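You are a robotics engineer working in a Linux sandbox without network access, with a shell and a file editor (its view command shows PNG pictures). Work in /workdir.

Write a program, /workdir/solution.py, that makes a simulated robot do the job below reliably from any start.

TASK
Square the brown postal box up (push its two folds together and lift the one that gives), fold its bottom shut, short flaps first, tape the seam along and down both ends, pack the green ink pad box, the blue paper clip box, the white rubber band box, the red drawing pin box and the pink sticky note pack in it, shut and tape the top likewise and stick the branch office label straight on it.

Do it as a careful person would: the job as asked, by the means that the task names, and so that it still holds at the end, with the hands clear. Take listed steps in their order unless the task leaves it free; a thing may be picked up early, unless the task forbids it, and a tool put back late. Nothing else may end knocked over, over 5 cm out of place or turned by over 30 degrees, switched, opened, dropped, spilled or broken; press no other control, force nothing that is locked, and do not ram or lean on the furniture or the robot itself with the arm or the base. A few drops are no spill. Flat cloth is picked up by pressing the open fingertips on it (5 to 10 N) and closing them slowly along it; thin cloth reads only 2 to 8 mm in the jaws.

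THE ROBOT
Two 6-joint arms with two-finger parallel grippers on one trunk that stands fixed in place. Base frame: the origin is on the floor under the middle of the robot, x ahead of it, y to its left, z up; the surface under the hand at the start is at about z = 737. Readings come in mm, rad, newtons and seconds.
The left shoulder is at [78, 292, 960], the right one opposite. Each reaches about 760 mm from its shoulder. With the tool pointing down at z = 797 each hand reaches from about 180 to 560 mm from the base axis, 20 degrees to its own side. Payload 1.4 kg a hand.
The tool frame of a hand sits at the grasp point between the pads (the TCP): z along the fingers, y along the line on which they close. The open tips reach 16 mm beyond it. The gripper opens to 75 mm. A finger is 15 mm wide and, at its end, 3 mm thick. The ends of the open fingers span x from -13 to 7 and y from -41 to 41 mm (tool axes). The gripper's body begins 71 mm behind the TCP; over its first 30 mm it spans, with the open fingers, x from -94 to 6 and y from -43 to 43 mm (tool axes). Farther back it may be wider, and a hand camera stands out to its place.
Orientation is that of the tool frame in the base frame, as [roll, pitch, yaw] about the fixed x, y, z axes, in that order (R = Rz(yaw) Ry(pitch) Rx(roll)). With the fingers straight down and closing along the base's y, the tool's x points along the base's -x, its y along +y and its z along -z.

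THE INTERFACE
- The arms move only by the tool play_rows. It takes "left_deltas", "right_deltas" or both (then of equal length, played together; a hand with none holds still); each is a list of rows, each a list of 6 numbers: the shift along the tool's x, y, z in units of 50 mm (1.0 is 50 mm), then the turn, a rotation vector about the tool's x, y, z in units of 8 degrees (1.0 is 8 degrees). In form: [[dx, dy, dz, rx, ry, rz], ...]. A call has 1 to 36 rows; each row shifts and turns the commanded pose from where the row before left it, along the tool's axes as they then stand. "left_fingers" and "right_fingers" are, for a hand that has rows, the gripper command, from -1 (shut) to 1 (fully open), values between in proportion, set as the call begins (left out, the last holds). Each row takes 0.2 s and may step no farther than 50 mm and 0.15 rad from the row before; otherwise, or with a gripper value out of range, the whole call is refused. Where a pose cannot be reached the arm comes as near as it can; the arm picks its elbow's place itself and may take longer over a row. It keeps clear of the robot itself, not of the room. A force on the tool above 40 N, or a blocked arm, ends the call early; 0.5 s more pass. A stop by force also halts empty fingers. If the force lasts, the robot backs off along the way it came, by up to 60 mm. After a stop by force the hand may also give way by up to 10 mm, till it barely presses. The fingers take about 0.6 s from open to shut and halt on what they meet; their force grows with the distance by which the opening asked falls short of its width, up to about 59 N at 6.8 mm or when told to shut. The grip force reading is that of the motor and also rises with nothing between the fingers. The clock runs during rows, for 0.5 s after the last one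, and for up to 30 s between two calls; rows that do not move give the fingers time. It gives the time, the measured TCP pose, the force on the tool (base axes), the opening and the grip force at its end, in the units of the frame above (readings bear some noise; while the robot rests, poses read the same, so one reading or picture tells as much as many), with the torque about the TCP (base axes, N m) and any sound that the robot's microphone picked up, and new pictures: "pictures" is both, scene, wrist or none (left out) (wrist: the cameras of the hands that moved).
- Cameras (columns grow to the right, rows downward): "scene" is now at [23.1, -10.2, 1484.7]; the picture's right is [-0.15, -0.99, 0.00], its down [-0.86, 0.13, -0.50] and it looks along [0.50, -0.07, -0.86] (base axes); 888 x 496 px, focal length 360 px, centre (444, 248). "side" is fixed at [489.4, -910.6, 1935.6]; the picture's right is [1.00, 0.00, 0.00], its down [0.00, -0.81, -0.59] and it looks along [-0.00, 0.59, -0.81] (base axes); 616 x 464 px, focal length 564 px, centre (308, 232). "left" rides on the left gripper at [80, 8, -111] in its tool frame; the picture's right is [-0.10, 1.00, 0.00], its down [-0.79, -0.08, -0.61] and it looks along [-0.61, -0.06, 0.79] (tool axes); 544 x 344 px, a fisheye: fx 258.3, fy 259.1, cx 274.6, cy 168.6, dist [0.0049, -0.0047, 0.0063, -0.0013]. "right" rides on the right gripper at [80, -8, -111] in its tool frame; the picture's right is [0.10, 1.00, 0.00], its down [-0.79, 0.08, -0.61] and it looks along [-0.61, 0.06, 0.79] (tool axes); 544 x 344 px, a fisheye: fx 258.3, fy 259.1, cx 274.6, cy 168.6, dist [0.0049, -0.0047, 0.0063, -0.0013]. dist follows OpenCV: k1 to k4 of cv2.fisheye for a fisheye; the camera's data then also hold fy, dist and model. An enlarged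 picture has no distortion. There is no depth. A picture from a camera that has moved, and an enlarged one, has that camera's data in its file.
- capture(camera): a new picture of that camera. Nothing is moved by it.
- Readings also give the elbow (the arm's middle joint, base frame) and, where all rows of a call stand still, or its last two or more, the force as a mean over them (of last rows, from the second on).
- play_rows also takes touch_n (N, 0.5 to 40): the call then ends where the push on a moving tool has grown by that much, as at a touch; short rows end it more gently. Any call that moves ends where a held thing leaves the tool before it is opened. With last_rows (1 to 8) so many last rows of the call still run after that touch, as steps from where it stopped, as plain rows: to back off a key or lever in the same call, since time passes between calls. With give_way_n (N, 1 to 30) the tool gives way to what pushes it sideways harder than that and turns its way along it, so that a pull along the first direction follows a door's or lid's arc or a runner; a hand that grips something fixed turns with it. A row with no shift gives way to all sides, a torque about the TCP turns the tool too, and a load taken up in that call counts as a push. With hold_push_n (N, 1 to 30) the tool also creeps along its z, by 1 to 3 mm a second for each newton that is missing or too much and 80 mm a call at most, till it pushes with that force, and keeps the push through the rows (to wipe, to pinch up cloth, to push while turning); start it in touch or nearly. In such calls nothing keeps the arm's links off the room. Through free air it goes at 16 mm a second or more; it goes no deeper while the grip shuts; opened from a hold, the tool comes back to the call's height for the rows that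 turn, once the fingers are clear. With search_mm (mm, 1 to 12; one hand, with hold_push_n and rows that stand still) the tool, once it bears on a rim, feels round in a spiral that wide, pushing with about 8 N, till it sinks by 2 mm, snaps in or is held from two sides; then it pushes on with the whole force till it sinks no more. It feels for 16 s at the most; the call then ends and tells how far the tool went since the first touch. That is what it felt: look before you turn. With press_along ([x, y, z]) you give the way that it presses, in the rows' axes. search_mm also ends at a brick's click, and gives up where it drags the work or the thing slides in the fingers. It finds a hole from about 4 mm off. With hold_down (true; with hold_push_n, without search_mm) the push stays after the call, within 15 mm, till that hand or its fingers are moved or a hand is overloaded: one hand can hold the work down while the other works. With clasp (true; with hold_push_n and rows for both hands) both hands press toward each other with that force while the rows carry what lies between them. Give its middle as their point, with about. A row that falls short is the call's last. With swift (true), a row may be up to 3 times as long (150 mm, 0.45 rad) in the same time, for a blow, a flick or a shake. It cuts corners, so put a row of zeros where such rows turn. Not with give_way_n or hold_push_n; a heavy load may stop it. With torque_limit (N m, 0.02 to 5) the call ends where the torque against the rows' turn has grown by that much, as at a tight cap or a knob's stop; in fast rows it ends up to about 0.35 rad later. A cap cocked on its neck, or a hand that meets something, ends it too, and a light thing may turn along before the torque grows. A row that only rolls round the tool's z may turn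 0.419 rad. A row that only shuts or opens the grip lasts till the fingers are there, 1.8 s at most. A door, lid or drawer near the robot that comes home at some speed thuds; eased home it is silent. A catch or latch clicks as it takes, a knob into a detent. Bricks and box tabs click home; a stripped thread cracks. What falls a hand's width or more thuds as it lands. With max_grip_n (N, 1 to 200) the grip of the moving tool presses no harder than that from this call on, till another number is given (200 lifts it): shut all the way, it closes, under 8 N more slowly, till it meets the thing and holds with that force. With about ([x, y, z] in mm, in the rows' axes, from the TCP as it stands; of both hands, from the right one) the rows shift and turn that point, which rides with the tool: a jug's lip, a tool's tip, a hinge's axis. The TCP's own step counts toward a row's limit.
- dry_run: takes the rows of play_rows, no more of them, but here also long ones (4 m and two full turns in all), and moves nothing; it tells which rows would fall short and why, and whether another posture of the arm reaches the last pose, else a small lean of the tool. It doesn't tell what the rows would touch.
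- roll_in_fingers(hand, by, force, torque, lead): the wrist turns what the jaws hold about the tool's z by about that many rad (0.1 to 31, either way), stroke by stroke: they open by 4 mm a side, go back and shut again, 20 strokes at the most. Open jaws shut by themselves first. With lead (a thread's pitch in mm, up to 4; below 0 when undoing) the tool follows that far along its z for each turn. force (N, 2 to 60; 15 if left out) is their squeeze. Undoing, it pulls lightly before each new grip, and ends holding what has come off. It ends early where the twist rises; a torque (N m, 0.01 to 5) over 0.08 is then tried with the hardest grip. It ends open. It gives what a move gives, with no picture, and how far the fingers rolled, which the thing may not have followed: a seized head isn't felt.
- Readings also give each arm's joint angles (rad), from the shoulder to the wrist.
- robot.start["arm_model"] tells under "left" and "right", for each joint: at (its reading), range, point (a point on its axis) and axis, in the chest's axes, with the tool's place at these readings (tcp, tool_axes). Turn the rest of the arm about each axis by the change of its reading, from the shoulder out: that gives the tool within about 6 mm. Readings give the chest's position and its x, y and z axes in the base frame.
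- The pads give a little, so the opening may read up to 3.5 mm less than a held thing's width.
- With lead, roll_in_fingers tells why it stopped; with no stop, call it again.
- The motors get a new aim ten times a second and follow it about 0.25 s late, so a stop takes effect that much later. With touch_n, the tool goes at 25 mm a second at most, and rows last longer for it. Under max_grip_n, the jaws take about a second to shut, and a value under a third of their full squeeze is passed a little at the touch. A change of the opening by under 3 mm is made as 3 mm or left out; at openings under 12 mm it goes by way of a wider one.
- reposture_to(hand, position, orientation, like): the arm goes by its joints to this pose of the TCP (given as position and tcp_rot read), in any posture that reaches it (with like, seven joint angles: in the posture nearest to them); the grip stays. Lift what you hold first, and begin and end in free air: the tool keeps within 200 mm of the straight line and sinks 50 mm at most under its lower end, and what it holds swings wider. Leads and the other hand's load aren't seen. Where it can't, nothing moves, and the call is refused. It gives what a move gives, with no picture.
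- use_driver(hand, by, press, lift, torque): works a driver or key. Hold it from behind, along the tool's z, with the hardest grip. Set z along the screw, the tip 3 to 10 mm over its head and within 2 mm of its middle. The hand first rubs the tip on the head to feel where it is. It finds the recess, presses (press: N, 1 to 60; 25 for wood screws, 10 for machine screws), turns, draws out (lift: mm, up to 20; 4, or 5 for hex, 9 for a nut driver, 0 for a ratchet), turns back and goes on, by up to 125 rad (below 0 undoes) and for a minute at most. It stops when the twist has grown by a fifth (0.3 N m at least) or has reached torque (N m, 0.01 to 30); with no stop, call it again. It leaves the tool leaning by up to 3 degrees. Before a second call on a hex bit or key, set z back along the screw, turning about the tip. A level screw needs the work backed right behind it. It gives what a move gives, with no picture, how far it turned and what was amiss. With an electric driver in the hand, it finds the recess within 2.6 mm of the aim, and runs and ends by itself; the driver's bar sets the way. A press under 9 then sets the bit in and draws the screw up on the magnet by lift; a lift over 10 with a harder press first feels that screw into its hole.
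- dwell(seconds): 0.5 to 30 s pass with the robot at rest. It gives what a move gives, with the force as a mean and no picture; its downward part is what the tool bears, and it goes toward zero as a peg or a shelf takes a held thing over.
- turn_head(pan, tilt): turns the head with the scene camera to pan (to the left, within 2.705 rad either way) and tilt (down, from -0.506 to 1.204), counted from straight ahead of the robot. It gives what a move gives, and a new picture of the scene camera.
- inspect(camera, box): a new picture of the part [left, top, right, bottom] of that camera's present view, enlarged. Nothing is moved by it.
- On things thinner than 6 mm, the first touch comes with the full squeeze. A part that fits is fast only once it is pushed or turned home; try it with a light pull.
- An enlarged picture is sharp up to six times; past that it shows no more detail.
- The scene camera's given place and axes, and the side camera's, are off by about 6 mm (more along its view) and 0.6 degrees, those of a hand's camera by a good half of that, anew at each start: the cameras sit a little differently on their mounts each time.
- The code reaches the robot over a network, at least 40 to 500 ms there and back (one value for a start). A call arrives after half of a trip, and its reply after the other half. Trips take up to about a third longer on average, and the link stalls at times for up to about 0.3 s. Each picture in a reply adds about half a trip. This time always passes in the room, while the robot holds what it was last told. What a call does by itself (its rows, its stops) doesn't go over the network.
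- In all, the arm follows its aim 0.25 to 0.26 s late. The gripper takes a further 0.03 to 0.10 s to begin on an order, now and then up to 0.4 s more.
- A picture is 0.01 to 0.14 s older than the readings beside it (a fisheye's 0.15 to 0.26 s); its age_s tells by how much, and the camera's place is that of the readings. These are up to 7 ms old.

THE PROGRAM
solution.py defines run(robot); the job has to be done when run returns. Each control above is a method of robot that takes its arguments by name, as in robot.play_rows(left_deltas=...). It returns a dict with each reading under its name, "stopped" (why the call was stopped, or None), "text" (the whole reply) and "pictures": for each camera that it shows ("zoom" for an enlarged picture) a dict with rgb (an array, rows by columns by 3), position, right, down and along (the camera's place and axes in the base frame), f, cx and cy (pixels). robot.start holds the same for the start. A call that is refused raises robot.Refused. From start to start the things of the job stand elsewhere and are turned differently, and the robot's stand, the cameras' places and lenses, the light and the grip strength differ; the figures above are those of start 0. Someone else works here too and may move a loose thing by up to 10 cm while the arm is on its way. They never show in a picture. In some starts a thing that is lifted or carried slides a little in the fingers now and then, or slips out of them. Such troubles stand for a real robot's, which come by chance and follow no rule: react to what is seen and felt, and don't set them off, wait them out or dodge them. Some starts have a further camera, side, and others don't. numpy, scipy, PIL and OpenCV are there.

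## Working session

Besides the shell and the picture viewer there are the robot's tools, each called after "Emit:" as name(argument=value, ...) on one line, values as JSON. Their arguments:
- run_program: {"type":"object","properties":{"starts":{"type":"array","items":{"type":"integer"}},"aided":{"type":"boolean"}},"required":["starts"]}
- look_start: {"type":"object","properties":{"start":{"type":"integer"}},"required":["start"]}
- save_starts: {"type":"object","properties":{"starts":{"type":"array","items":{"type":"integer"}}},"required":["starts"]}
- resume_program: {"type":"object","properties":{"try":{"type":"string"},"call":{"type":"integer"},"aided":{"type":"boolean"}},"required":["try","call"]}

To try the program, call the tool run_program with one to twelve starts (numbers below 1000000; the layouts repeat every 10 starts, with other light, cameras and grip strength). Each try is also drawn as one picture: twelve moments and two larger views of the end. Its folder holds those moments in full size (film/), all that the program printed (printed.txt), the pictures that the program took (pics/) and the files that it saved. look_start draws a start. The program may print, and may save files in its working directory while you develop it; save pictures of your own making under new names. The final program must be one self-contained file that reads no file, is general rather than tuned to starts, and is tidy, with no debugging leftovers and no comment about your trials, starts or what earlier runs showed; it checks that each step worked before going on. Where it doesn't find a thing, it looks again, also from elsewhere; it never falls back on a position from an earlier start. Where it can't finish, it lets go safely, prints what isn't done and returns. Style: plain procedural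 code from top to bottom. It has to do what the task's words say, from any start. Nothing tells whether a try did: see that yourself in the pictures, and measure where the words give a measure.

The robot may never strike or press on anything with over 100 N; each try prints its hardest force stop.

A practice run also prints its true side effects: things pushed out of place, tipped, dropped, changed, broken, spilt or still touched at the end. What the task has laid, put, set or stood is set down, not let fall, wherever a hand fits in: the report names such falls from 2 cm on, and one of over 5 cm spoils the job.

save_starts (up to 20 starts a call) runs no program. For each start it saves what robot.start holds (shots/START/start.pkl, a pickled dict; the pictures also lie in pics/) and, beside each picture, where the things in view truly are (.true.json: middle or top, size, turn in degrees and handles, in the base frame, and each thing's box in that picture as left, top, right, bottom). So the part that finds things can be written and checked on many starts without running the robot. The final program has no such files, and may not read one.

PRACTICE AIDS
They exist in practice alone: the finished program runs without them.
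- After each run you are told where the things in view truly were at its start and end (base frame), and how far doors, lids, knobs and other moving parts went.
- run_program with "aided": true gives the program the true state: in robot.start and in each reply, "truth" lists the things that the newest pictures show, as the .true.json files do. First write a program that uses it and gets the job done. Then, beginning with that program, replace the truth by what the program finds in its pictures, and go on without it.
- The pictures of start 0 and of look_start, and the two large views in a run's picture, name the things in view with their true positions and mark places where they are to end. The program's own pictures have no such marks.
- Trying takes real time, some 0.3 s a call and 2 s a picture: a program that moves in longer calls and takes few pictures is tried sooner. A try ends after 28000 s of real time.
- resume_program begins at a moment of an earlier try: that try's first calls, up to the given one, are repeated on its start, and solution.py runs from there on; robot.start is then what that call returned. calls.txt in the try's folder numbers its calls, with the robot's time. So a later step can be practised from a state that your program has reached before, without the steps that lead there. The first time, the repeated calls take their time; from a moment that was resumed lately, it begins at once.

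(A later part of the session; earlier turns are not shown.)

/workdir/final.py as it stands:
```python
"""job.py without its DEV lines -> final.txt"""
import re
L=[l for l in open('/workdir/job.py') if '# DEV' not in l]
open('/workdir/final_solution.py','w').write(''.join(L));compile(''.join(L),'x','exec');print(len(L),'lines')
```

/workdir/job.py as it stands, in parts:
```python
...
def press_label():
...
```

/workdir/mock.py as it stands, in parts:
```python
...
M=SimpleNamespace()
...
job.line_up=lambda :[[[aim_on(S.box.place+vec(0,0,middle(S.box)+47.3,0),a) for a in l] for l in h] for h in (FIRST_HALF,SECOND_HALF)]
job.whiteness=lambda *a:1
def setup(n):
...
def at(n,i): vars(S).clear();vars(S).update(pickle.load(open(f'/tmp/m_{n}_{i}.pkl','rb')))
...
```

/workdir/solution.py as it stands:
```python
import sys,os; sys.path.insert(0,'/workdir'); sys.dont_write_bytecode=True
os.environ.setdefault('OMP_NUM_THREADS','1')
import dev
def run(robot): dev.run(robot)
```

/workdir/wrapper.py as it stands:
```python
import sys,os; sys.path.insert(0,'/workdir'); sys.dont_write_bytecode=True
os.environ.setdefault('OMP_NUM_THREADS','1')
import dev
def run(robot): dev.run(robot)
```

```bash
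cd /workdir && cat src/00_basics.py src/10_arm.py src/20_motion.py src/30_plan.py
```

```text
"""Squares up a flat postal box, shuts and tapes its bottom, packs it, shuts and tapes its top and labels it.

Lengths are in mm, angles in degrees and forces in N. Places are in the base frame unless told otherwise.
"""
import contextlib
import itertools
import re
from collections import namedtuple
from types import SimpleNamespace

import cv2
import numpy as np
from scipy.spatial.transform import Rotation

S = SimpleNamespace()  # all that is known about the robot and the room during a run


def trace(name): pass  # DEV
def troubled(): pass  # DEV
class Failed(Exception):
    """A step of the job did not work."""


class Strayed(Failed):
    """An arm has left its path without meeting anything."""


# ---------------------------------------------------------------- geometry

X, Y, Z = np.eye(3)
NIL = np.zeros(3)


def vec(*values):
    return np.array(values, float)


def cos(angle):
    return np.cos(np.radians(angle))


def sin(angle):
    return np.sin(np.radians(angle))


def atan2(y, x):
    return np.degrees(np.arctan2(y, x))


def wrap(angle, period=360):
    return (angle + period / 2) % period - period / 2


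def dot(a, b):
    return np.einsum("...i,...i", a, b)


def norm(v):
    return np.sqrt(dot(v, v))


def unit(v):
    return v / (norm(v)[..., None] + 1e-12)


def level(azimuth):
    """The horizontal unit vector with this azimuth."""
    return np.stack([cos(azimuth), sin(azimuth), np.zeros(np.shape(azimuth))], -1)


def azimuth(v):
    return atan2(v[..., 1], v[..., 0])


def turn(axis, angle=1.0):
    """The rotation by angle about a unit axis, or by a rotation vector alone."""
    return Rotation.from_rotvec(np.radians(axis * angle)).as_matrix()


def turn_vector(R):
    return np.degrees(Rotation.from_matrix(R).as_rotvec())


def axes(z, x):
    """The frame with this z axis whose x axis is as near to x as it can be."""
    z = unit(z)
    x = unit(x - z * (x @ z))
    return np.stack([x, np.cross(z, x), z], -1)


def pointing(heading, dip, roll=0):
    """A tool's axes with the fingers along a heading and dip; the camera is underneath, or rolled toward the left."""
    return turn(Z, heading) @ turn(Y, 90 + dip) @ turn(Z, roll)
# ---------------------------------------------------------------- the arms

HANDS = ("left", "right")
SIDE = {"left": -1, "right": 1}
SHOULDER = {"left": vec(60, 300, 960), "right": vec(60, -300, 960)}
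UPPER_ARM, FOREARM, WRIST_LINK, ELBOW_BEND = 264, 252.2, 74, 13.76
WRIST_TO_TCP = vec(44, 0, 166.3)
JOINT_MIN, JOINT_MAX = vec(-148, -88, 24, -88, 10, -118), vec(173, 118, 172, 88, 170, 118)
SOFTNESS = np.degrees(1 / vec(80, 80, 80, 10, 10, 10))  # lag of each motor, degrees per N m
FRICTION = vec(0.3, 1.0, 0.82, 0.5, 0.68, 0.54)  # lag of each motor while it moves
FLEX = vec(0.04, 0.05, 0.03, 0.4, 0.7, 0.7)  # give between motor and link, degrees per N m
PLAY = vec(0.16, 0.08, 0.02, 0.09, 0.08, 0.09)  # by how much a link trails its motor
SLACK = vec(0, 0, 0, 0.12, 0.03, 0.03)  # by how much the least weight shifts a link
# The errors that differ from run to run, by rows: joint offsets, the camera's seat and the arm's foot (shift, turn).
NO_ERROR = np.zeros((3, 6))
USUAL_ERROR = np.array([[0] * 6, [0] * 6, [0, 0, 0, 0.15, -0.7, 0]])
ERROR_SPREAD = np.array([[0.6, 0.4, 0.7, 2.5, 2.5, 3.5], [3.5, 3.5, 3.5, 0.3, 0.3, 0.3], [5, 4, 3, 0.25, 0.3, 0.1]])
TIP = vec(0, 0, 16)

# The tool point `at` is to be at p, with the tool's axes R, and to push with `force`; the fingers go to `gap` on the way.
Aim = namedtuple("Aim", "p R force at gap", defaults=(NIL, TIP, None))


def shifted(aim, by):
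    """The aim moved by a vector, without its push."""
    return aim._replace(p=aim.p + by, force=NIL)


def over(aim, height=60):
    return shifted(aim, height * Z)


def pushing(aim, force):
    return aim._replace(force=force)


def opened(aim, gap):
    return aim._replace(gap=gap)


def footing(hand, error):
    """Where the arm's first joint is and how it is turned; with its own errors unless others are given."""
    foot = (S.arm[hand].error if error is None else error)[2]
    return SHOULDER[hand] + foot[:3], turn(foot[3:])


def posture(hand, q, error=None):
    """Forward kinematics: the TCP, the tool's axes, and each joint's pivot and axis."""
    side, (foot, tilt) = SIDE[hand], footing(hand, error)
    out, across, up = level(side * q[..., 0]) @ tilt.T, level(side * q[..., 0] + 90) @ tilt.T, tilt @ Z
    pitch = np.cumsum(q[..., 1:4], -1) - vec(0, ELBOW_BEND, 0)
    links = [sin(pitch[..., i, None]) * out + cos(pitch[..., i, None]) * up for i in range(3)]
    shoulder = foot + 20 * out
    elbow = shoulder + UPPER_ARM * links[0]
    wrist = elbow + FOREARM * links[1]
    knuckle = wrist + WRIST_LINK * links[2]
    hinge = np.cross(across, links[2])
    swing, roll = side * (q[..., 4, None] - 90), side * q[..., 5, None]
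    z = cos(swing) * links[2] - sin(swing) * across
    x = cos(roll) * hinge + sin(roll) * np.cross(z, hinge)
    R = np.stack([x, np.cross(z, x), z], -1)
    pivots = np.stack([shoulder - 20 * out, shoulder, elbow, wrist, knuckle, knuckle], -2)
    joint_axes = np.stack([side * up + 0 * z, across, across, across, side * hinge, side * z], -2)
    return SimpleNamespace(p=knuckle + R @ WRIST_TO_TCP, R=R, pivots=pivots, axes=joint_axes)


def joints_at(hand, tcp, R, error=None):
    """Inverse kinematics: the joint angles for poses of the tool, and how far each is within the arm's range."""
    side, (foot, tilt) = SIDE[hand], footing(hand, error)
    knuckle = (tcp - R @ WRIST_TO_TCP - foot) @ tilt
    heading = azimuth(knuckle)
    out, across = level(heading), level(heading + 90)
    x, z = R[..., 0] @ tilt, R[..., 2] @ tilt
    link = unit(z - across * dot(z, across)[..., None])
    span = knuckle - WRIST_LINK * link - 20 * out
    bend = np.degrees(np.arccos(np.clip((dot(span, span) - UPPER_ARM**2 - FOREARM**2) / (2 * UPPER_ARM * FOREARM), -1, 1)))
    q2 = 90 - atan2(span[..., 2], dot(span, out)) - atan2(FOREARM * sin(bend), UPPER_ARM + FOREARM * cos(bend))
    q3 = bend + ELBOW_BEND
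    q4 = wrap(90 - q2 - q3 - atan2(link[..., 2], dot(link, out)))
    hinge = np.cross(across, link)
    swing = atan2(-dot(z, across), dot(z, link))
    roll = atan2(dot(np.cross(hinge, x), z), dot(hinge, x))
    q = np.stack([side * heading, q2, q3, q4, 90 + side * swing, side * roll], -1)
    return q, np.minimum(np.minimum(q - JOINT_MIN, JOINT_MAX - q).min(-1), (505 - norm(span)) / 2)


def joints_for(hand, aims, error=None):
    return joints_at(hand, np.array([aim.p - aim.R @ aim.at for aim in aims]), np.array([aim.R for aim in aims]), error)


def torques(arm, point, force):
    """What a force at a point does to each joint, in N m."""
    return dot(arm.axes, np.cross(point[..., None, :] - arm.pivots, force[..., None, :])) / 1000


def weight_torques(arm):
    """What the arm's own weight does to each joint."""
    pivots = np.moveaxis(arm.pivots, -2, 0)
    parts = [((pivots[i] + pivots[i + 1]) / 2, weight, i) for i, weight in ((1, 12), (2, 9), (3, 4.5), (4, 4))]
    parts.append((arm.p + arm.R @ vec(-32, 0, -90), 6, 5))
    return sum(torques(arm, point, -weight * Z) * (np.arange(6) <= last) for point, weight, last in parts)


def sag(hand, q, heading, effort):
    """By how much the links stand beyond their motors, which last moved along heading and exert effort on the work."""
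    torque = weight_torques(posture(hand, q)) - effort
    return FLEX * torque + SLACK * np.tanh(torque / 0.05) - PLAY * np.clip(heading, -1, 1)


def load_torques(hand, arm):
    load = S.arm[hand].load
    return torques(arm, arm.p + arm.R @ load.centre, load.weight * Z) if load else np.zeros(6)
# ---------------------------------------------------------------- moving and feeling

# What a hand carries and by which grip: its weight and, in the tool's frame, its centre and the balls that cover it.
Load = namedtuple("Load", "thing grip weight centre balls")
NOTHING = Load(None, None, 0, NIL, np.zeros((0, 4)))


def read_pose(hand):
    return vec(*S.reply[hand + "_position"]), Rotation.from_euler("xyz", S.reply[hand + "_tcp_rot"]).as_matrix()


def read_joints(hand):
    return joints_for(hand, [Aim(*read_pose(hand), at=NIL)], NO_ERROR)[0][0]


def gap(hand):
    return S.reply[hand + "_finger_gap"]


def true_joints(hand, effort=0):
    arm, q = S.arm[hand], read_joints(hand)
    return q + arm.error[0] + sag(hand, q, arm.heading, effort + load_torques(hand, posture(hand, q)))


def take_over(hand):
    """Carry on from where the arm stands, whatever it was meant to do."""
    arm = S.arm[hand]
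    arm.q = true_joints(hand)
    now = posture(hand, arm.q)
    arm.aim = Aim(now.p, now.R, at=NIL)


def feel(hand, at=None):
    """Where the tool truly is and with what force it pushes, from the lag of its motors."""
    arm = S.arm[hand]
    at = arm.aim.at if at is None else at
    now = posture(hand, true_joints(hand))
    lag = joints_for(hand, [arm.sent], NO_ERROR)[0][0] - read_joints(hand)
    lag -= 0.8 * FRICTION * arm.heading.clip(-1, 1) + SOFTNESS * load_torques(hand, now)
    levers = torques(now, now.p + now.R @ at, np.eye(3)).T
    rows = np.vstack([levers * (SOFTNESS / FRICTION)[:, None], np.eye(3) / 20])
    force = np.linalg.lstsq(rows, np.r_[lag / FRICTION, NIL], rcond=None)[0]
    now = posture(hand, true_joints(hand, levers @ force))
    return Aim(now.p + now.R @ at, now.R, force, at)


def gone_slack(hand):
    """Whether the motors bear next to nothing although they have been told to push."""
    borne = norm(vec(*S.reply[hand + "_force"]))
    return borne < 5 and min(norm(S.arm[hand].aim.force), norm(feel(hand).force)) > borne + 9


def blend(a, b, count):
    """Even steps from the aim a to the aim b."""
    swing = turn_vector(a.R.T @ b.R)
    return [Aim(a.p + (b.p - a.p) * s, a.R @ turn(swing, s), a.force + (b.force - a.force) * s, a.at + (b.at - a.at) * s, b.gap)
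            for s in np.arange(1, count + 1) / count]


def step_count(a, b, mm, deg):
    shift = norm(b.p - a.p - a.R @ (b.at - a.at))
    return int(np.ceil(max(shift / mm, norm(turn_vector(a.R.T @ b.R)) / deg, norm(b.force - a.force) / 4, 1e-6)))


def commands(hand, aims):
    """The poses to ask for so that the soft arm truly follows the aims and pushes as they say."""
    arm = S.arm[hand]
    q = joints_for(hand, aims)[0]
    headings = []
    for step in np.diff(q, axis=0, prepend=[arm.q]):
        arm.heading = arm.heading + (np.sign(step) - arm.heading) * np.minimum(1, abs(step) / 0.4)
        headings.append(arm.heading)
    arm.q, arm.aim = q[-1], aims[-1]
    poses = posture(hand, q)
    effort = torques(poses, np.array([a.p for a in aims]), np.array([a.force for a in aims])) + load_torques(hand, poses)
    q = q - arm.error[0] - sag(hand, q, headings, effort) + FRICTION * headings + SOFTNESS * effort
    poses = posture(hand, np.clip(q, JOINT_MIN + 1.5, JOINT_MAX - 1.5), NO_ERROR)
    return [Aim(p, R, at=NIL) for p, R in zip(poses.p, poses.R)]


def play(paths, **options):
    """Send one aim a row for each hand in paths; the fingers are set as the first row begins."""
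    rows, sources = {hand: [] for hand in paths}, []
    for index, goals in enumerate(zip(*[commands(hand, aims) for hand, aims in paths.items()])):
        count = max(step_count(S.arm[hand].sent, goal, 49, 8.4) for hand, goal in zip(paths, goals))
        sources += [index] * count
        for hand, goal in zip(paths, goals):
            for pose in blend(S.arm[hand].sent, goal, count):
                last, S.arm[hand].sent = S.arm[hand].sent, pose
                rows[hand].append(np.r_[(pose.p - last.p) @ last.R / 50, turn_vector(last.R.T @ pose.R) / 8].tolist())
    for hand, aims in paths.items():
        if aims[-1].gap is not None:
            S.arm[hand].gap = aims[-1].gap
            options[hand + "_fingers"] = float(aims[-1].gap / 37.5 - 1)
    for first in range(0, len(sources), 36):
        S.reply = S.robot.play_rows(**{hand + "_deltas": rows[hand][first:first + 36] for hand in rows}, **options)
        S.heard += str(S.reply.get("heard") or "")
        stopped, meant = S.reply["stopped"], {hand: S.arm[hand].aim for hand in HANDS}
        lost = [hand for hand in HANDS if stopped or hand + " hand out of reach" in S.reply["text"] or gone_slack(hand)]
        for hand in lost:
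            S.arm[hand].sent = Aim(*read_pose(hand), at=NIL)
            if not (stopped and hand in paths):  # a stop resets the commanded pose by itself
                with contextlib.suppress(S.robot.Refused):
                    S.reply = S.robot.reposture_to(hand=hand, position=S.reply[hand + "_position"], orientation=S.reply[hand + "_tcp_rot"])
            take_over(hand)
        slip = re.search(r"row (\d+) \((\w+) hand\): the held thing left", stopped or "")
        if slip and not S.arm[slip[2]].load:  # a flap has merely come loose between the jaws
            whole = {hand: paths.get(hand, [meant[hand]] * (sources[-1] + 1)) for hand in HANDS}
            return play(part(whole, sources[min(first + int(slip[1]), len(sources)) - 1]), **options)
        if lost:
            raise Failed(stopped) if stopped else Strayed("an arm did not follow its aim")


def move(paths, mm=25, deg=6, rest=1, **options):
    """Go straight through lists of aims, one for each hand; the hands pass their n-th aims together."""
    last, calls = {hand: S.arm[hand].aim for hand in paths}, []
    for index in range(max(map(len, paths.values()))):
        goals = {hand: aims[min(index, len(aims) - 1)] for hand, aims in paths.items()}
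        count = max(step_count(last[hand], goals[hand], mm, deg) for hand in paths)
        if not calls or any(goals[hand].gap != last[hand].gap for hand in paths):
            calls.append({hand: [] for hand in paths})
        for hand in paths:
            calls[-1][hand] += blend(last[hand], goals[hand], count)
        last = goals
    for call in calls:
        play({hand: aims + aims[-1:] * rest for hand, aims in call.items()}, **options)


def fingers(hand, opening, rows=3, **options):
    play({hand: [opened(S.arm[hand].aim, opening)] * rows}, **options)


def settle(*hands, within=1.2):
    """Nudge joints that friction has left short, till the free tools are where they are meant to be."""
    for _ in range(3):
        astray = []
        for hand in hands:
            arm, q = S.arm[hand], true_joints(hand)
            if norm(posture(hand, q).p - posture(hand, arm.q).p) > within:
                short = arm.q - q
                lead = np.sign(short) * np.maximum(np.sign(short) * (arm.heading + short / FRICTION), 0.7)
                arm.heading = np.where(abs(short) > 0.07, np.clip(lead, -2.5, 2.5), arm.heading)
                astray.append(hand)
        if not astray:
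            return
        play({hand: [S.arm[hand].aim] * 2 for hand in astray})
# ---------------------------------------------------------------- keeping clear of things

Solid = namedtuple("Solid", "centre R half")
# Balls (x, y, z, radius) that cover the gripper's body and camera, and one finger from its pad outward.
HAND_BALLS = np.array([(x, y, -86, 27) for x in (-16, -72) for y in (-21, 21)]
                      + [(-44, 0, -122, 34), (10, 0, -126, 15), (38, 0, -126, 15), (64, 0, -126, 15), (89, 0, -123, 24)], float)
FINGER_BALLS = np.array([(3, 2, 12, 4.5), (-9, 2, 12, 4.5), (-2, 4, -8, 9), (-22, 4, -8, 8), (-4, 6, -32, 11), (-24, 6, -32, 11),
                         (-44, 5, -32, 9), (-6, 8, -58, 13), (-36, 8, -58, 13), (-68, 6, -58, 11)])


def cover(hand, q, gaps=None, load=None):
    """Balls that cover the arm, from its foot out to its load: their centres for each row of q, and their radii."""
    poses, load = posture(hand, q), load or S.arm[hand].load
    line = poses.pivots - 190 * Z * (np.arange(6) == 0)[:, None]
    centres, radii = [], []
    for joint, (count, radius) in enumerate(((3, 52), (4, 48), (5, 40), (2, 36))):
        along = np.arange(1, count + 1)[:, None] / count
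        centres.append(line[:, joint, None] * (1 - along) + line[:, joint + 1, None] * along)
        radii += [radius] * count
    half_gaps = np.array([S.arm[hand].gap if gap is None else gap for gap in gaps or [None]])[:, None, None] / 2
    for balls, side in [(HAND_BALLS, 0), (FINGER_BALLS, 1), (FINGER_BALLS * vec(1, -1, 1, 1), -1)] + ([(load.balls, 0)] if load else []):
        centres.append(poses.p[:, None] + (balls[:, :3] + side * half_gaps * Y) @ poses.R.transpose(0, 2, 1))
        radii += list(balls[:, 3])
    return np.concatenate(centres, 1), np.array(radii)


def distance(solid, points):
    beyond = abs((points - solid.centre) @ solid.R) - solid.half
    return norm(np.maximum(beyond, 0)) + np.minimum(np.maximum(np.maximum(beyond[..., 0], beyond[..., 1]), beyond[..., 2]), 0)


def room_round(points, ignored, radii=0):
    """The least room between balls and the things in the room."""
    centre, R, half = map(np.array, zip(*[solid for name in S.solids if name not in ignored for solid in S.solids[name]]))
    gaps = distance(Solid(centre[:, None], R, half[:, None]), points.reshape(-1, 3)).min(0)
    return (gaps.reshape(points.shape[:-1]) - radii).min(-1)


def between(a, a_radii, b, b_radii):
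    """The room between two sets of balls, row by row."""
    squares = dot(a, a)[:, :, None] + dot(b, b)[:, None] - 2 * a @ b.transpose(0, 2, 1)
    return (np.sqrt(abs(squares)) - a_radii[:, None] - b_radii).min((1, 2))


def clearance(covers, touching=(), moving=HANDS):
    """The least room around the moving arms for each row of their covers."""
    padded = [(centres, radii + np.where(radii > 35, 20, 7.5)) for centres, radii in covers.values()]  # most round the arms' links
    room = [between(*padded[0], *padded[1])] if len(covers) == 2 else []
    for hand in covers.keys() & moving:
        centres, radii = covers[hand]
        room.append(between(centres[:, :10], radii[:10], centres[:, 14:], radii[14:]))
        room.append(norm((centres[:, 13] - SHOULDER[hand])[:, :2]) - 70)  # right over the shoulder, the arm would swing round
        centres, radii = centres[:, 4:], radii[4:]
        room.append(room_round(centres, touching, radii))
        room.append((centres[..., 2] - radii - S.table)[:, radii > (9 if "table" in touching else 0)].min(1))
    return np.min(np.broadcast_arrays(*room), 0)


def room_beside(solid, paths):
    """The least room between a solid and an empty hand and its arm on their path."""
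    (hand, aims), = paths.items()
    centres, radii = cover(hand, joints_for(hand, aims)[0], [aim.gap for aim in aims], NOTHING)
    return (distance(solid, centres) - radii)[:, 4:].min()


# Lists of aims by hand, and how easily the arms follow them: the least of their spare range (degrees) and room (mm).
Plan = namedtuple("Plan", "ease paths choice", defaults=(None,))


def rate(paths, touching=(), choice=None, load=None):
    """The plan for these paths; load is what the right hand will carry by then."""
    covers, spare = {}, np.inf
    for hand, aims in paths.items():
        q, margin = joints_for(hand, aims)
        if margin.min() < -15:
            return Plan(margin.min(), paths, choice)
        asked = q + SOFTNESS * torques(posture(hand, q), np.array([aim.p for aim in aims]), np.array([aim.force for aim in aims]))
        spare = min(spare, margin.min(), (asked - JOINT_MIN).min() + 4, (JOINT_MAX - asked).min() + 4)
        covers[hand] = cover(hand, q, [aim.gap for aim in aims], load if hand == "right" else None)
    return Plan(min(spare, clearance(covers, touching).min()), paths, choice)


def easiest(plans, enough=10):
    """The first of the plans that is easy enough, else the easiest one."""
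    best = Plan(-np.inf, {})
    for plan in plans:
        best = plan if plan.ease > best.ease else best
        if best.ease >= enough:
            break
    return best


def both(plan_for):
    """One plan out of those for either hand."""
    left, right = map(plan_for, HANDS)
    return Plan(min(left.ease, right.ease), {**left.paths, **right.paths}, right.choice)


def feasible(plan):
    print("   ease", repr(plan.ease) if hasattr(plan.ease, "why") else "%.0f" % plan.ease) if plan.ease < 5 else None  # DEV
    if plan.ease < -4:
        raise Failed("the arms have no room or reach for the next move")
    return plan


def part(paths, first, end=None):
    return {hand: aims[first:end] for hand, aims in paths.items()}


def starts(paths):
    return {hand: aims[0] for hand, aims in paths.items()}


def by_preference(*ranges):
    """All combinations of the values, those with early values first."""
    picks = sorted(itertools.product(*[range(len(values)) for values in ranges]), key=lambda pick: sum(i * i for i in pick))
    return [tuple(values[i] for values, i in zip(ranges, pick)) for pick in picks]


PACE = vec(4.5, 5, 6, 7, 7, 8)  # how far each joint goes in one row of a free move


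def free_way(goals, pace, berth):
    """The hands' aims, row by row, on their way through free air to their goals, round whatever is in the way."""
    start = np.array([S.arm[hand].q for hand in HANDS])
    end = np.array([joints_for(hand, [goals[hand]])[0][0] if hand in goals else S.arm[hand].q for hand in HANDS])
    moving = np.array([[hand in goals] for hand in HANDS])

    def rows_of(stops):
        legs = [np.linspace(a, b, int(np.ceil((abs(b - a) / PACE).max() / pace)) + 1)[1:] for a, b in zip(stops, stops[1:])]
        return np.concatenate([[stops[0]]] + legs)

    def shortfall(rows):
        rows = np.insert(rows, np.arange(1, len(rows)), (rows[1:] + rows[:-1]) / 2, 0)
        room = clearance({hand: cover(hand, rows[:, i], [goals.get(hand, S.arm[hand].aim).gap]) for i, hand in enumerate(HANDS)}, moving=goals)
        ramp = 2.0 * np.arange(len(rows)) - 2
        return (np.minimum(berth, np.minimum(room[0] + ramp, room[-1] + ramp[::-1])) - room).max()

    random, routes = S.random, [[start, end]]
    for spread in np.linspace(3, 35, 500):
        shares = np.sort(random.uniform(-0.2, 1.2, (2, 2, 1)), 0).clip(0, 1)[:random.integers(1, 3)]
        detours = start + (end - start) * shares + moving * spread * (random.normal(size=(len(shares), 2, 6)) * 0.6 - vec(0, 0.7, 0.3, 0, 0, 0))
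        routes.append([start, *np.where(moving, np.clip(detours, JOINT_MIN + 8, JOINT_MAX - 8), start), end])
    best, least = None, np.inf
    for rows in sorted(map(rows_of, routes), key=len):
        value = shortfall(rows)
        if value < least:
            best, least = rows, value
        if value <= 0:
            break
    if least > 15:
        raise Failed("there is no free way for the arms")
    poses = {hand: posture(hand, best[1:-1, HANDS.index(hand)]) for hand in goals}
    return {hand: [Aim(p, R, at=NIL) for p, R in zip(poses[hand].p, poses[hand].R)] + [goals[hand]] for hand in goals}


def travel(goals, rest=1, pace=1.0, **options):
    """Take the hands through free air to their goals."""
    for berth in (22, 45, 70):
        with contextlib.suppress(Strayed):
            return play({hand: aims + aims[-1:] * rest for hand, aims in free_way(goals, pace, berth).items()}, **options)
    raise Failed("the arms did not get through")
```

```bash
cd /workdir && sed -i 's/^job.whiteness=lambda \*a:1/job.whiteness=lambda *a:1;job.check_label=lambda:label_place(S.box)/' mock.py && cat > t.py <<'EOF'
from mock import *
for n in range(10):
    at(n,24);M.rows=M.calls=0;M.r={};M.touch=[];M.nobox=True;M.was={h:75 for h in HANDS}
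    try: job.press_label();print(n,M.rows,{k:int(v) for k,v in M.r.items() if v<3})
    except Failed as e: print(n,e)
EOF
python3 t.py; cat src/60_square.py
```

```text
0 241.0 {}
1 243.0 {}
2 242.0 {}
3 242.0 {}
4 241.0 {}
5 240.0 {}
6 241.0 {}
7 239.0 {}
8 241.0 {}
9 242.0 {}
# ---------------------------------------------------------------- squaring the box up

def approach(plan_for, leeway=RIGID):
    """Take the hands to where a plan for the box begins, following the box if it has been moved meanwhile."""
    expected = np.inf
    for _ in range(4):
        look_at_box(leeway)
        paths, confirmed = feasible(plan_for()).paths, norm(S.box.place - expected) < 6
        views, expected = look_from(starts(paths)), S.box.place
        stays = fit_box(views + [close_up("scene", S.solids["box"][0].centre, 240)], RIGID) and norm(S.box.place - expected) < 14
        if stays or confirmed:
            note_box(place=expected)
            return paths
    raise Failed("the postal box does not stay in its place")


def fold_tool(hand, lean, tilt):
    """Fingers leaning away from the robot and tilted toward the box, so that one corner of their tips leads."""
    return turn(Y, -lean) @ turn(X, SIDE[hand] * tilt) @ pointing(0, 90, SIDE[hand] * 15)


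def shearing(hand, lean, rest, angle, shift):
    """A hand's aim on its fold, in the lying box's frame, with the walls taken from their rest to this angle and the box shifted."""
    along, onward = sin(angle) * Z - cos(angle) * Y, cos(angle) * Z + sin(angle) * Y
    force = onward * np.interp(angle, (rest, rest + 18, 112, 135), (0, 4.2, 4.2, 8))
    force -= along * np.interp(angle, (12, 35, 50, 80, 98, 112), (S.squeeze, 14, 11, 8, 11, 13))
    force *= np.clip((angle - rest + 5) / min(angle, 50), 0.35, 1)
    if hand == "left":
        lift = np.clip((angle - 65) / 15, 0, 1)  # the fingertip would stick if it slid on the table
        point, tilt, force = vec(0, 110, 9 * lift), 30, -force * Y - 2 * (1 - lift) * Z
    else:
        point, tilt = -110 * Y + 150 * along, np.interp(angle, (10, 90), (17, 42))
    return Aim(point + vec(-20, 0, 3.5) + shift, fold_tool(hand, lean, tilt), force, vec(7, SIDE[hand] * 3.5, 16), 0)


def plan_squaring(box):
    """The box is first nudged away from the tape gun; once its walls stand, it slides into the middle of its space."""
    rest = max(box.angles[0], 2)
    angles = [rest, rest + 8, rest + 18, *np.linspace(max(35, rest + 20), 80, 4), 98, 112, 126, 140]
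    nudge = np.clip(50 - room_round(spot_on(box.place, vec(20, -110 - 150 * cos(rest), 20)[None]), ("box",)), 0, 15) * Y

    def leaning(hand, lean, slide):
        aims = [shearing(hand, lean, rest, angle, slide if angle > 90 else nudge) for angle in angles if hand == "right" or angle < 100]
        hover = shifted(aims[0], vec(0, 5, 40)) if hand == "left" else shifted(aims[0], vec(0, -11, 40) - nudge)._replace(R=fold_tool(hand, lean, 6))
        plan = rate(paths_on(box.place, {hand: [hover] + aims}), ("box", "table", GUN.name))
        grazing = rate(plan.paths, ("box", "table")).ease + 6  # a finger may graze the heavy gun
        elbow = joints_for(hand, plan.paths[hand][1:5])[0][:, 2].min()  # a stretched arm misjudges its force
        return plan._replace(ease=min(plan.ease, grazing, (elbow - 70) / 3))

    def slid(slide):
        return both(lambda hand: easiest((leaning(hand, lean, slide) for lean in (15, 22, 28, 34, 40)), enough=4))
    return easiest(map(slid, (vec(0, -75, 0), vec(0, -100, 0), vec(-20, -120, 0))), enough=4)


def span():
    """How far apart the two hands' working points truly are."""
    return norm(feel("left").p - feel("right").p)


def feel_table(hovers):
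    """Touch the table under hovering hands. Returns by how much each hand finds it higher than it was seen."""
    floors = {hand: shifted(aim, (S.table + 7 * abs(aim.R[2, 1]) - aim.p[2]) * Z) for hand, aim in hovers.items()}
    move({hand: [shifted(aim, 16 * Z)] for hand, aim in floors.items()}, mm=12)
    settle(*floors)
    move({hand: [aim, pushing(aim, -4 * Z)] for hand, aim in floors.items()}, mm=6, rest=2)
    rise = {hand: feel(hand).p[2] - aim.p[2] for hand, aim in floors.items()}
    print("   rise", np.array(list(rise.values())))  # DEV
    if abs(rise["left"]) > 7:
        move({hand: [aim] for hand, aim in hovers.items()})
        raise Failed("the table is not where it was seen")
    return {hand: np.clip(rise.get(hand, rise["left"]), rise["left"] - 2.5, rise["left"] + 1.5) for hand in HANDS}


def bear_on_folds(paths):
    """Set the left fingertip at its fold, and push the box against it with the right one. Tells whether that stayed on the card's edge."""
    hover, left, right = paths["right"][0], paths["left"][1], paths["right"][1]
    move({"left": [shifted(left, 2 * Z), pushing(left, -3 * Z)], "right": [shifted(hover, (right.p - hover.p - 2) * Z)]}, mm=8)
    settle("right")
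    move({"right": [shifted(right, -2 * Z), shifted(right, NIL)]}, mm=4)
    settle("right", within=0.6)
    before = feel("right").p - right.p  # DEV
    move({hand: [pushing(aims[1], aims[1].force * vec(share, share, 1)) for share in (0.1, 0.2, 0.35)] for hand, aims in paths.items()})
    print("   offset span %.1f" % span(), before, feel("right").p - right.p, feel("left").p - left.p)  # DEV
    return abs(span() - norm(left.p - right.p)) < 10


def folds_give(paths):
    """Push the folds together and lift the right one. The walls rise only if the fingertip bears right in its crease."""
    note_box(angles=35 * WALLS)
    move(part(paths, 1, 5), mm=8)
    diagonal = feel("right").p - feel("left").p
    height, wall = diagonal[2], np.hypot(norm(diagonal[:2]) - 220, diagonal[2])
    print("   height %.1f span %.1f" % (height, wall), feel("right").p - S.arm["right"].aim.p, feel("right").force)  # DEV
    if height > 55 and abs(wall - 148) < height**2 / 1000 + 1:
        return True
    move({hand: aims[3:1:-1] for hand, aims in paths.items()}, mm=12)
    return False


def fold_past_square(paths):
    """The card springs back, so the walls are taken well past square before they are let go."""
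    left, right = paths["left"][-1], paths["right"]
    trace("35")  # DEV
    move(part(paths, 5, 8), mm=14)
    move(part(paths, 8, 9), mm=14)
    trace("98")  # DEV
    note_box(place=S.box.place + np.r_[(left.p - paths["left"][1].p)[:2], 0, 0], angles=90 * WALLS)
    move({"left": [shifted(left, turn(Z, S.box.place[3]) @ vec(0, y, z)) for y, z in ((10, 5), (70, 55), (130, 95))]}, rest=0)
    trace("alone")  # DEV
    move({"right": right[9:]}, mm=14, rest=2)
    trace("over")  # DEV
    easing = zip(right[:6:-1], (3, 0, 3, 15, 40), (6, 4, 2, 0, 0))
    move({"right": [pushing(shifted(aim, rise * Z), -press * Z) for aim, rise, press in easing]}, mm=12)


def stands_open():
    """See how far the walls of the lying box have stayed up, if they may have been raised at all."""
    if S.box.angles[0] > 6:
        note_box(angles=60 * WALLS)
        look_at_box(58 * WALLS)
    return S.box.angles[0] > 65


def square_up():
    offset = -0.5  # of the right fingertip over the crease
    for _ in range(7):
        if stands_open():
            return
        bring_box(S.box.place[3], plan_squaring, enough=1)
        paths = approach(lambda: plan_squaring(S.box), min(S.box.angles[0] - 2, 5) * WALLS)
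        rise = feel_table(starts(paths) if S.box.angles[0] < 6 else {"left": paths["left"][0]})
        S.table += (rise["left"] + rise["right"]) / 2
        rise["right"] += offset
        paths = {hand: [aim._replace(p=aim.p + rise[hand] * Z) for aim in aims] for hand, aims in paths.items()}
        borne = bear_on_folds(paths)
        if borne and folds_give(paths):
            fold_past_square(paths)
        else:
            move({hand: [shifted(aims[1], NIL), aims[0]] for hand, aims in paths.items()}, mm=12)
            offset, S.squeeze = (offset + 1.2, min(S.squeeze + 1.5, 23)) if borne else (offset - 1.5, S.squeeze)
    raise Failed("the flat box did not open")
```

```bash
cd /workdir && ./ed <<'EOF'
sub('60','98, 112, 126, 140]','98, 112, 126, 137]')
EOF
python3 final.py && cp final_solution.py solution.py && wc solution.py && grep -n "DEV\|trace" solution.py | head
```

```text
2322 lines
  2322  15364 114499 solution.py
721:    return points[(per_spot(trust) > 0.6 * np.bincount(spot)) & (np.trace(looseness, axis1=1, axis2=2) < 25)]
```

Emit:
run_program(starts=[100,103])

```text
start 100: the program ran to its end; ended at 1608 s after 518 calls; force stops 2, the hardest at 47 N; side effects: none; picture: runs/107_start100/film.png
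truly, at the start (base frame, mm): brown postal box middle [428.0, 14.0, 742.0], turned -99.0 degrees; green ink pad box middle [494.0, 313.0, 759.0], turned -99.0 degrees; brown postal box inside top [389.0, 20.0, 818.0], turned -99.0 degrees; blue paper clip box middle [385.0, 330.0, 761.0], turned -99.0 degrees; white rubber band box middle [547.0, 213.0, 763.0], turned -99.0 degrees; red drawing pin box middle [367.0, 242.0, 762.0], turned -99.0 degrees; pink sticky note pack middle [454.0, 228.0, 764.0], turned -99.0 degrees; branch office label middle [359.0, -502.0, 815.0], turned -75.0 degrees; goods board middle [465.0, 272.0, 744.0], turned -99.0 degrees; brown postal box back bottom flap middle [322.0, -121.0, 751.0], turned to 0.0 degrees (shut 90.0, open 0.0); brown postal box right bottom flap middle [321.0, -157.0, 744.0], turned to -0.0 degrees (shut 90.0, open 0.0); brown postal box left bottom flap middle [355.0, 61.0, 748.0], turned to 0.0 degrees (shut 90.0, open 0.0); brown postal box front bottom flap middle [345.0, 27.0, 742.0], turned to 0.0 degrees (shut 90.0, open 0.0); brown postal box back wall middle [405.0, -134.0, 751.0], turned to 178.0 degrees (shut 90.0, open 0.0); brown postal box left wall middle [434.0, 49.0, 748.0], turned to 2.0 degrees (shut 90.0, open 0.0); brown postal box left top flap middle [513.0, 36.0, 748.0], turned to 0.0 degrees (shut 90.0, open 0.0)
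truly, at the end (base frame, mm): brown postal box middle [495.0, 8.0, 787.0], turned -42.0 degrees; green ink pad box middle [501.0, -74.0, 788.0], turned -132.0 degrees; brown postal box inside top [443.0, -49.0, 748.0], turned -42.0 degrees; blue paper clip box middle [422.0, -74.0, 758.0], turned -132.0 degrees; white rubber band box middle [513.0, -72.0, 762.0], turned -133.0 degrees; red drawing pin box middle [456.0, -22.0, 759.0], turned -132.0 degrees; pink sticky note pack middle [471.0, -121.0, 763.0], turned -130.0 degrees; branch office label middle [458.0, -24.0, 835.0], turned 51.0 degrees; red tape gun middle [364.0, -331.0, 769.0], turned -18.0 degrees; label feeder middle [384.0, -496.0, 777.0], turned -75.0 degrees; goods board middle [465.0, 272.0, 744.0], turned -99.0 degrees; brown postal box back wall middle [392.0, -106.0, 787.0], turned to 90.5 degrees (shut 90.0, open 0.0); brown postal box left wall middle [360.0, 26.0, 787.0], turned to 89.5 degrees (shut 90.0, open 0.0); brown postal box left top flap middle [389.0, 0.0, 829.0], turned to 89.9 degrees (shut 90.0, open 0.0); brown postal box back top flap middle [418.0, -78.0, 833.0], turned to 90.2 degrees (shut 90.0, open 0.0); brown postal box right top flap middle [498.0, -99.0, 829.0], turned to 89.9 degrees (shut 90.0, open 0.0)
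truly, parts that move: brown postal box back bottom flap turns from 90 (shut) to 0 (open) degrees: 0 at the start, -12.8 to 90.3 on the way, 90 at the end; brown postal box right bottom flap turns from 90 (shut) to 0 (open) degrees: -0 at the start, -0 to 115.4 on the way, 89.7 at the end; brown postal box left bottom flap turns from 90 (shut) to 0 (open) degrees: 0 at the start, 0 to 110.2 on the way, 89.7 at the end; brown postal box front bottom flap turns from 90 (shut) to 0 (open) degrees: 0 at the start, -1.1 to 90.3 on the way, 90 at the end; brown postal box back wall turns from 90 (shut) to 0 (open) degrees: 178 at the start, 45 to 178 on the way, 90.5 at the end; brown postal box left wall turns from 90 (shut) to 0 (open) degrees: 2 at the start, 2 to 135 on the way, 89.5 at the end; brown postal box left top flap turns from 90 (shut) to 0 (open) degrees: 0 at the start, 0 to 109.6 on the way, 89.9 at the end; brown postal box back top flap turns from 90 (shut) to 0 (open) degrees: 0 at the start, -1.4 to 90.3 on the way, 90.2 at the end
Trouble with creasing the right top flap: the box did not come along.
Trouble with putting the tape gun back: stopped in row 1 (right hand): the force on the tool passed its limit at 47 N (the readings are from after the stop); the commanded pose is now the measured one.
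Trouble with putting the tape gun back: stopped in row 1 (right hand): the force on the tool passed its limit at 47 N (the readings are from after the stop); the commanded pose is now the measured one.
The parcel is packed, taped and labelled.

start 103: the program ran to its end; ended at 1312 s after 489 calls; force stops 0; side effects: post label is still touched; picture: runs/107_start103/film.png
truly, at the start (base frame, mm): green ink pad box middle [517.0, 435.0, 766.0], turned -92.0 degrees; brown postal box inside top [455.0, 153.0, 826.0], turned -102.0 degrees; blue paper clip box middle [407.0, 438.0, 768.0], turned -92.0 degrees; white rubber band box middle [582.0, 343.0, 770.0], turned -92.0 degrees; red drawing pin box middle [400.0, 348.0, 769.0], turned -92.0 degrees; pink sticky note pack middle [488.0, 345.0, 771.0], turned -92.0 degrees; branch office label middle [406.0, -366.0, 823.0], turned -100.0 degrees; brown postal box back bottom flap middle [381.0, 16.0, 758.0], turned to 0.0 degrees (shut 90.0, open 0.0); brown postal box right bottom flap middle [377.0, -19.0, 752.0], turned to -0.0 degrees (shut 90.0, open 0.0); brown postal box back wall middle [463.0, -2.0, 758.0], turned to 178.0 degrees (shut 90.0, open 0.0); brown postal box front bottom flap middle [412.0, 163.0, 749.0], turned to 0.0 degrees (shut 90.0, open 0.0); brown postal box left bottom flap middle [423.0, 196.0, 756.0], turned to 0.0 degrees (shut 90.0, open 0.0); brown postal box back top flap middle [545.0, -19.0, 758.0], turned to 0.0 degrees (shut 90.0, open 0.0); brown postal box left wall middle [501.0, 179.0, 756.0], turned to 2.0 degrees (shut 90.0, open 0.0); red tape gun middle [464.0, -211.0, 776.0], turned -3.0 degrees; brown postal box front top flap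 middle [576.0, 128.0, 749.0], turned to 0.0 degrees (shut 90.0, open 0.0)
truly, at the end (base frame, mm): brown postal box middle [503.0, 142.0, 795.0], turned -21.0 degrees; green ink pad box middle [536.0, 73.0, 796.0], turned -111.0 degrees; brown postal box inside top [476.0, 71.0, 755.0], turned -21.0 degrees; blue paper clip box middle [469.0, 41.0, 766.0], turned -110.0 degrees; red drawing pin box middle [473.0, 105.0, 767.0], turned -109.0 degrees; pink sticky note pack middle [527.0, 13.0, 771.0], turned -109.0 degrees; branch office label middle [354.0, -290.0, 1085.0], turned -41.0 degrees; label feeder middle [432.0, -371.0, 785.0], turned -100.0 degrees; brown postal box left top flap middle [407.0, 97.0, 837.0], turned to 90.0 degrees (shut 90.0, open 0.0); brown postal box left wall middle [372.0, 110.0, 795.0], turned to 89.5 degrees (shut 90.0, open 0.0); brown postal box front top flap middle [489.0, 107.0, 840.0], turned to 90.3 degrees (shut 90.0, open 0.0); red tape gun middle [453.0, -210.0, 776.0], turned -2.0 degrees; goods board middle [494.0, 390.0, 751.0], turned -92.0 degrees; brown postal box left bottom flap middle [407.0, 97.0, 753.0], turned to 89.7 degrees (shut 90.0, open 0.0); brown postal box back top flap middle [463.0, 34.0, 840.0], turned to 90.3 degrees (shut 90.0, open 0.0); brown postal box front bottom flap middle [489.0, 107.0, 749.0], turned to 90.0 degrees (shut 90.0, open 0.0)
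truly, parts that move: brown postal box back bottom flap turns from 90 (shut) to 0 (open) degrees: 0 at the start, -13.7 to 90.3 on the way, 90 at the end; brown postal box right bottom flap turns from 90 (shut) to 0 (open) degrees: -0 at the start, -0 to 109.4 on the way, 89.7 at the end; brown postal box back wall turns from 90 (shut) to 0 (open) degrees: 178 at the start, 45 to 178 on the way, 90.5 at the end; brown postal box front bottom flap turns from 90 (shut) to 0 (open) degrees: 0 at the start, -0.9 to 90.3 on the way, 90 at the end; brown postal box left bottom flap turns from 90 (shut) to 0 (open) degrees: 0 at the start, 0 to 119.3 on the way, 89.7 at the end; brown postal box back top flap turns from 90 (shut) to 0 (open) degrees: 0 at the start, -1.6 to 90.3 on the way, 90.3 at the end; brown postal box left wall turns from 90 (shut) to 0 (open) degrees: 2 at the start, 2 to 135 on the way, 89.5 at the end; brown postal box front top flap turns from 90 (shut) to 0 (open) degrees: 0 at the start, -8.1 to 90.3 on the way, 90.3 at the end
Trouble with laying the label on: the branch office label was not found.
Trouble with laying the label on: the branch office label was not found.
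Trouble with laying the label on: the branch office label was not found.
Trouble with laying the label on: the branch office label was not found.
Trouble with laying the label on: the branch office label was not found.
Trouble with laying the label on: the branch office label was not found.
Not done: laying the label on; pressing the label down.
```

View /workdir/runs/107_start103/film.png

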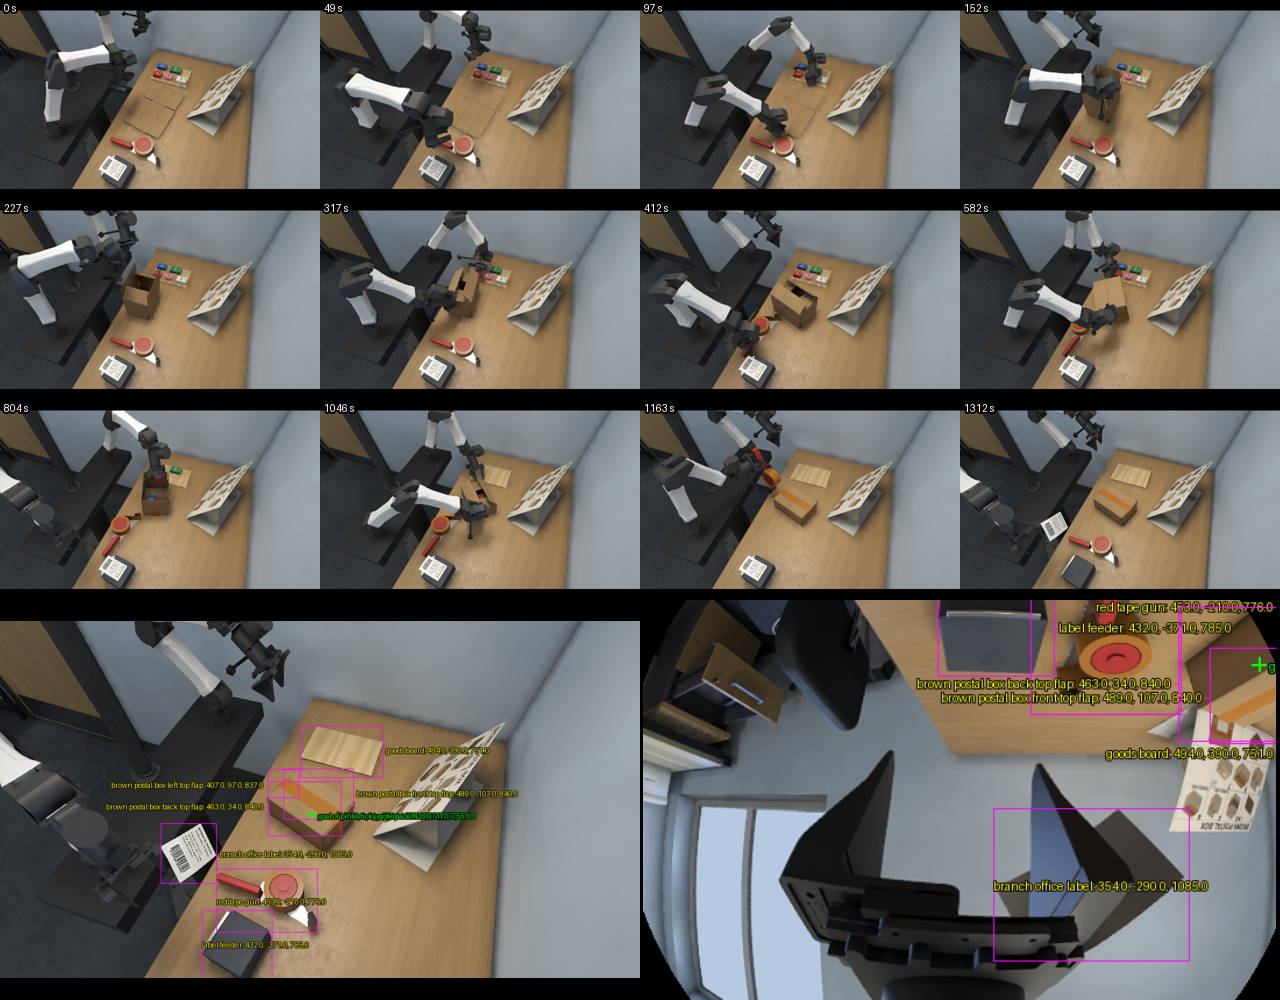

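```bash
cd /workdir && cp wrapper.py solution.py; tail -60 runs/107_start103/calls.txt | cut -c1-150; ls runs/107_start103/pics | grep png | tail -70 | tr '\n' ' '
```

```text
430 1207.9 s play_rows
431 1209.1 s play_rows
432 1213.5 s play_rows
433 1215.0 s play_rows
434 1216.2 s play_rows
435 1218.0 s play_rows
436 1219.4 s play_rows
437 1222.3 s play_rows
438 1222.5 s inspect
439 1226.8 s play_rows
440 1227.0 s inspect
441 1229.6 s play_rows
442 1229.8 s inspect
443 1234.4 s play_rows
444 1234.6 s inspect
445 1236.2 s play_rows
446 1237.2 s play_rows
447 1240.7 s play_rows
448 1240.9 s inspect
449 1243.6 s play_rows
450 1243.8 s inspect
451 1248.4 s play_rows
452 1248.6 s inspect
453 1250.2 s play_rows
454 1251.3 s play_rows
455 1254.7 s play_rows
456 1254.9 s inspect
457 1257.6 s play_rows
458 1257.8 s inspect
459 1262.3 s play_rows
460 1262.5 s inspect
461 1264.2 s play_rows
462 1265.2 s play_rows
463 1268.6 s play_rows
464 1268.8 s inspect
465 1271.5 s play_rows
466 1271.7 s inspect
467 1276.2 s play_rows
468 1276.4 s inspect
469 1278.1 s play_rows
470 1279.2 s play_rows
471 1282.6 s play_rows
472 1282.8 s inspect
473 1285.5 s play_rows
474 1285.7 s inspect
475 1290.3 s play_rows
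476 1290.5 s inspect
477 1292.2 s play_rows
478 1293.2 s play_rows
479 1296.7 s play_rows
480 1296.8 s inspect
481 1299.5 s play_rows
482 1299.7 s inspect
483 1304.2 s play_rows
484 1304.4 s inspect
485 1306.1 s play_rows
486 1307.1 s play_rows
487 1308.1 s play_rows
488 1309.1 s play_rows
489 1312.0 s play_rows
442_zoom.png 453_zoom.png 472_left.png 472_right.png 473_zoom.png 474_left.png 474_right.png 475_left.png 475_right.png 476_zoom.png 477_left.png 477_right.png 478_zoom.png 488_left.png 488_right.png 489_zoom.png 490_left.png 490_right.png 492_zoom.png 493_left.png 493_right.png 494_zoom.png 495_left.png 495_right.png 496_zoom.png 499_left.png 499_right.png 500_zoom.png 501_left.png 501_right.png 502_zoom.png 503_left.png 503_right.png 504_zoom.png 507_left.png 507_right.png 508_zoom.png 509_left.png 509_right.png 510_zoom.png 511_left.png 511_right.png 512_zoom.png 515_left.png 515_right.png 516_zoom.png 517_left.png 517_right.png 518_zoom.png 519_left.png 519_right.png 520_zoom.png 523_left.png 523_right.png 524_zoom.png 525_left.png 525_right.png 526_zoom.png 527_left.png 527_right.png 528_zoom.png 532_left.png 532_right.png 533_zoom.png 534_left.png 534_right.png 535_zoom.png 536_left.png 536_right.png 537_zoom.png 
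```

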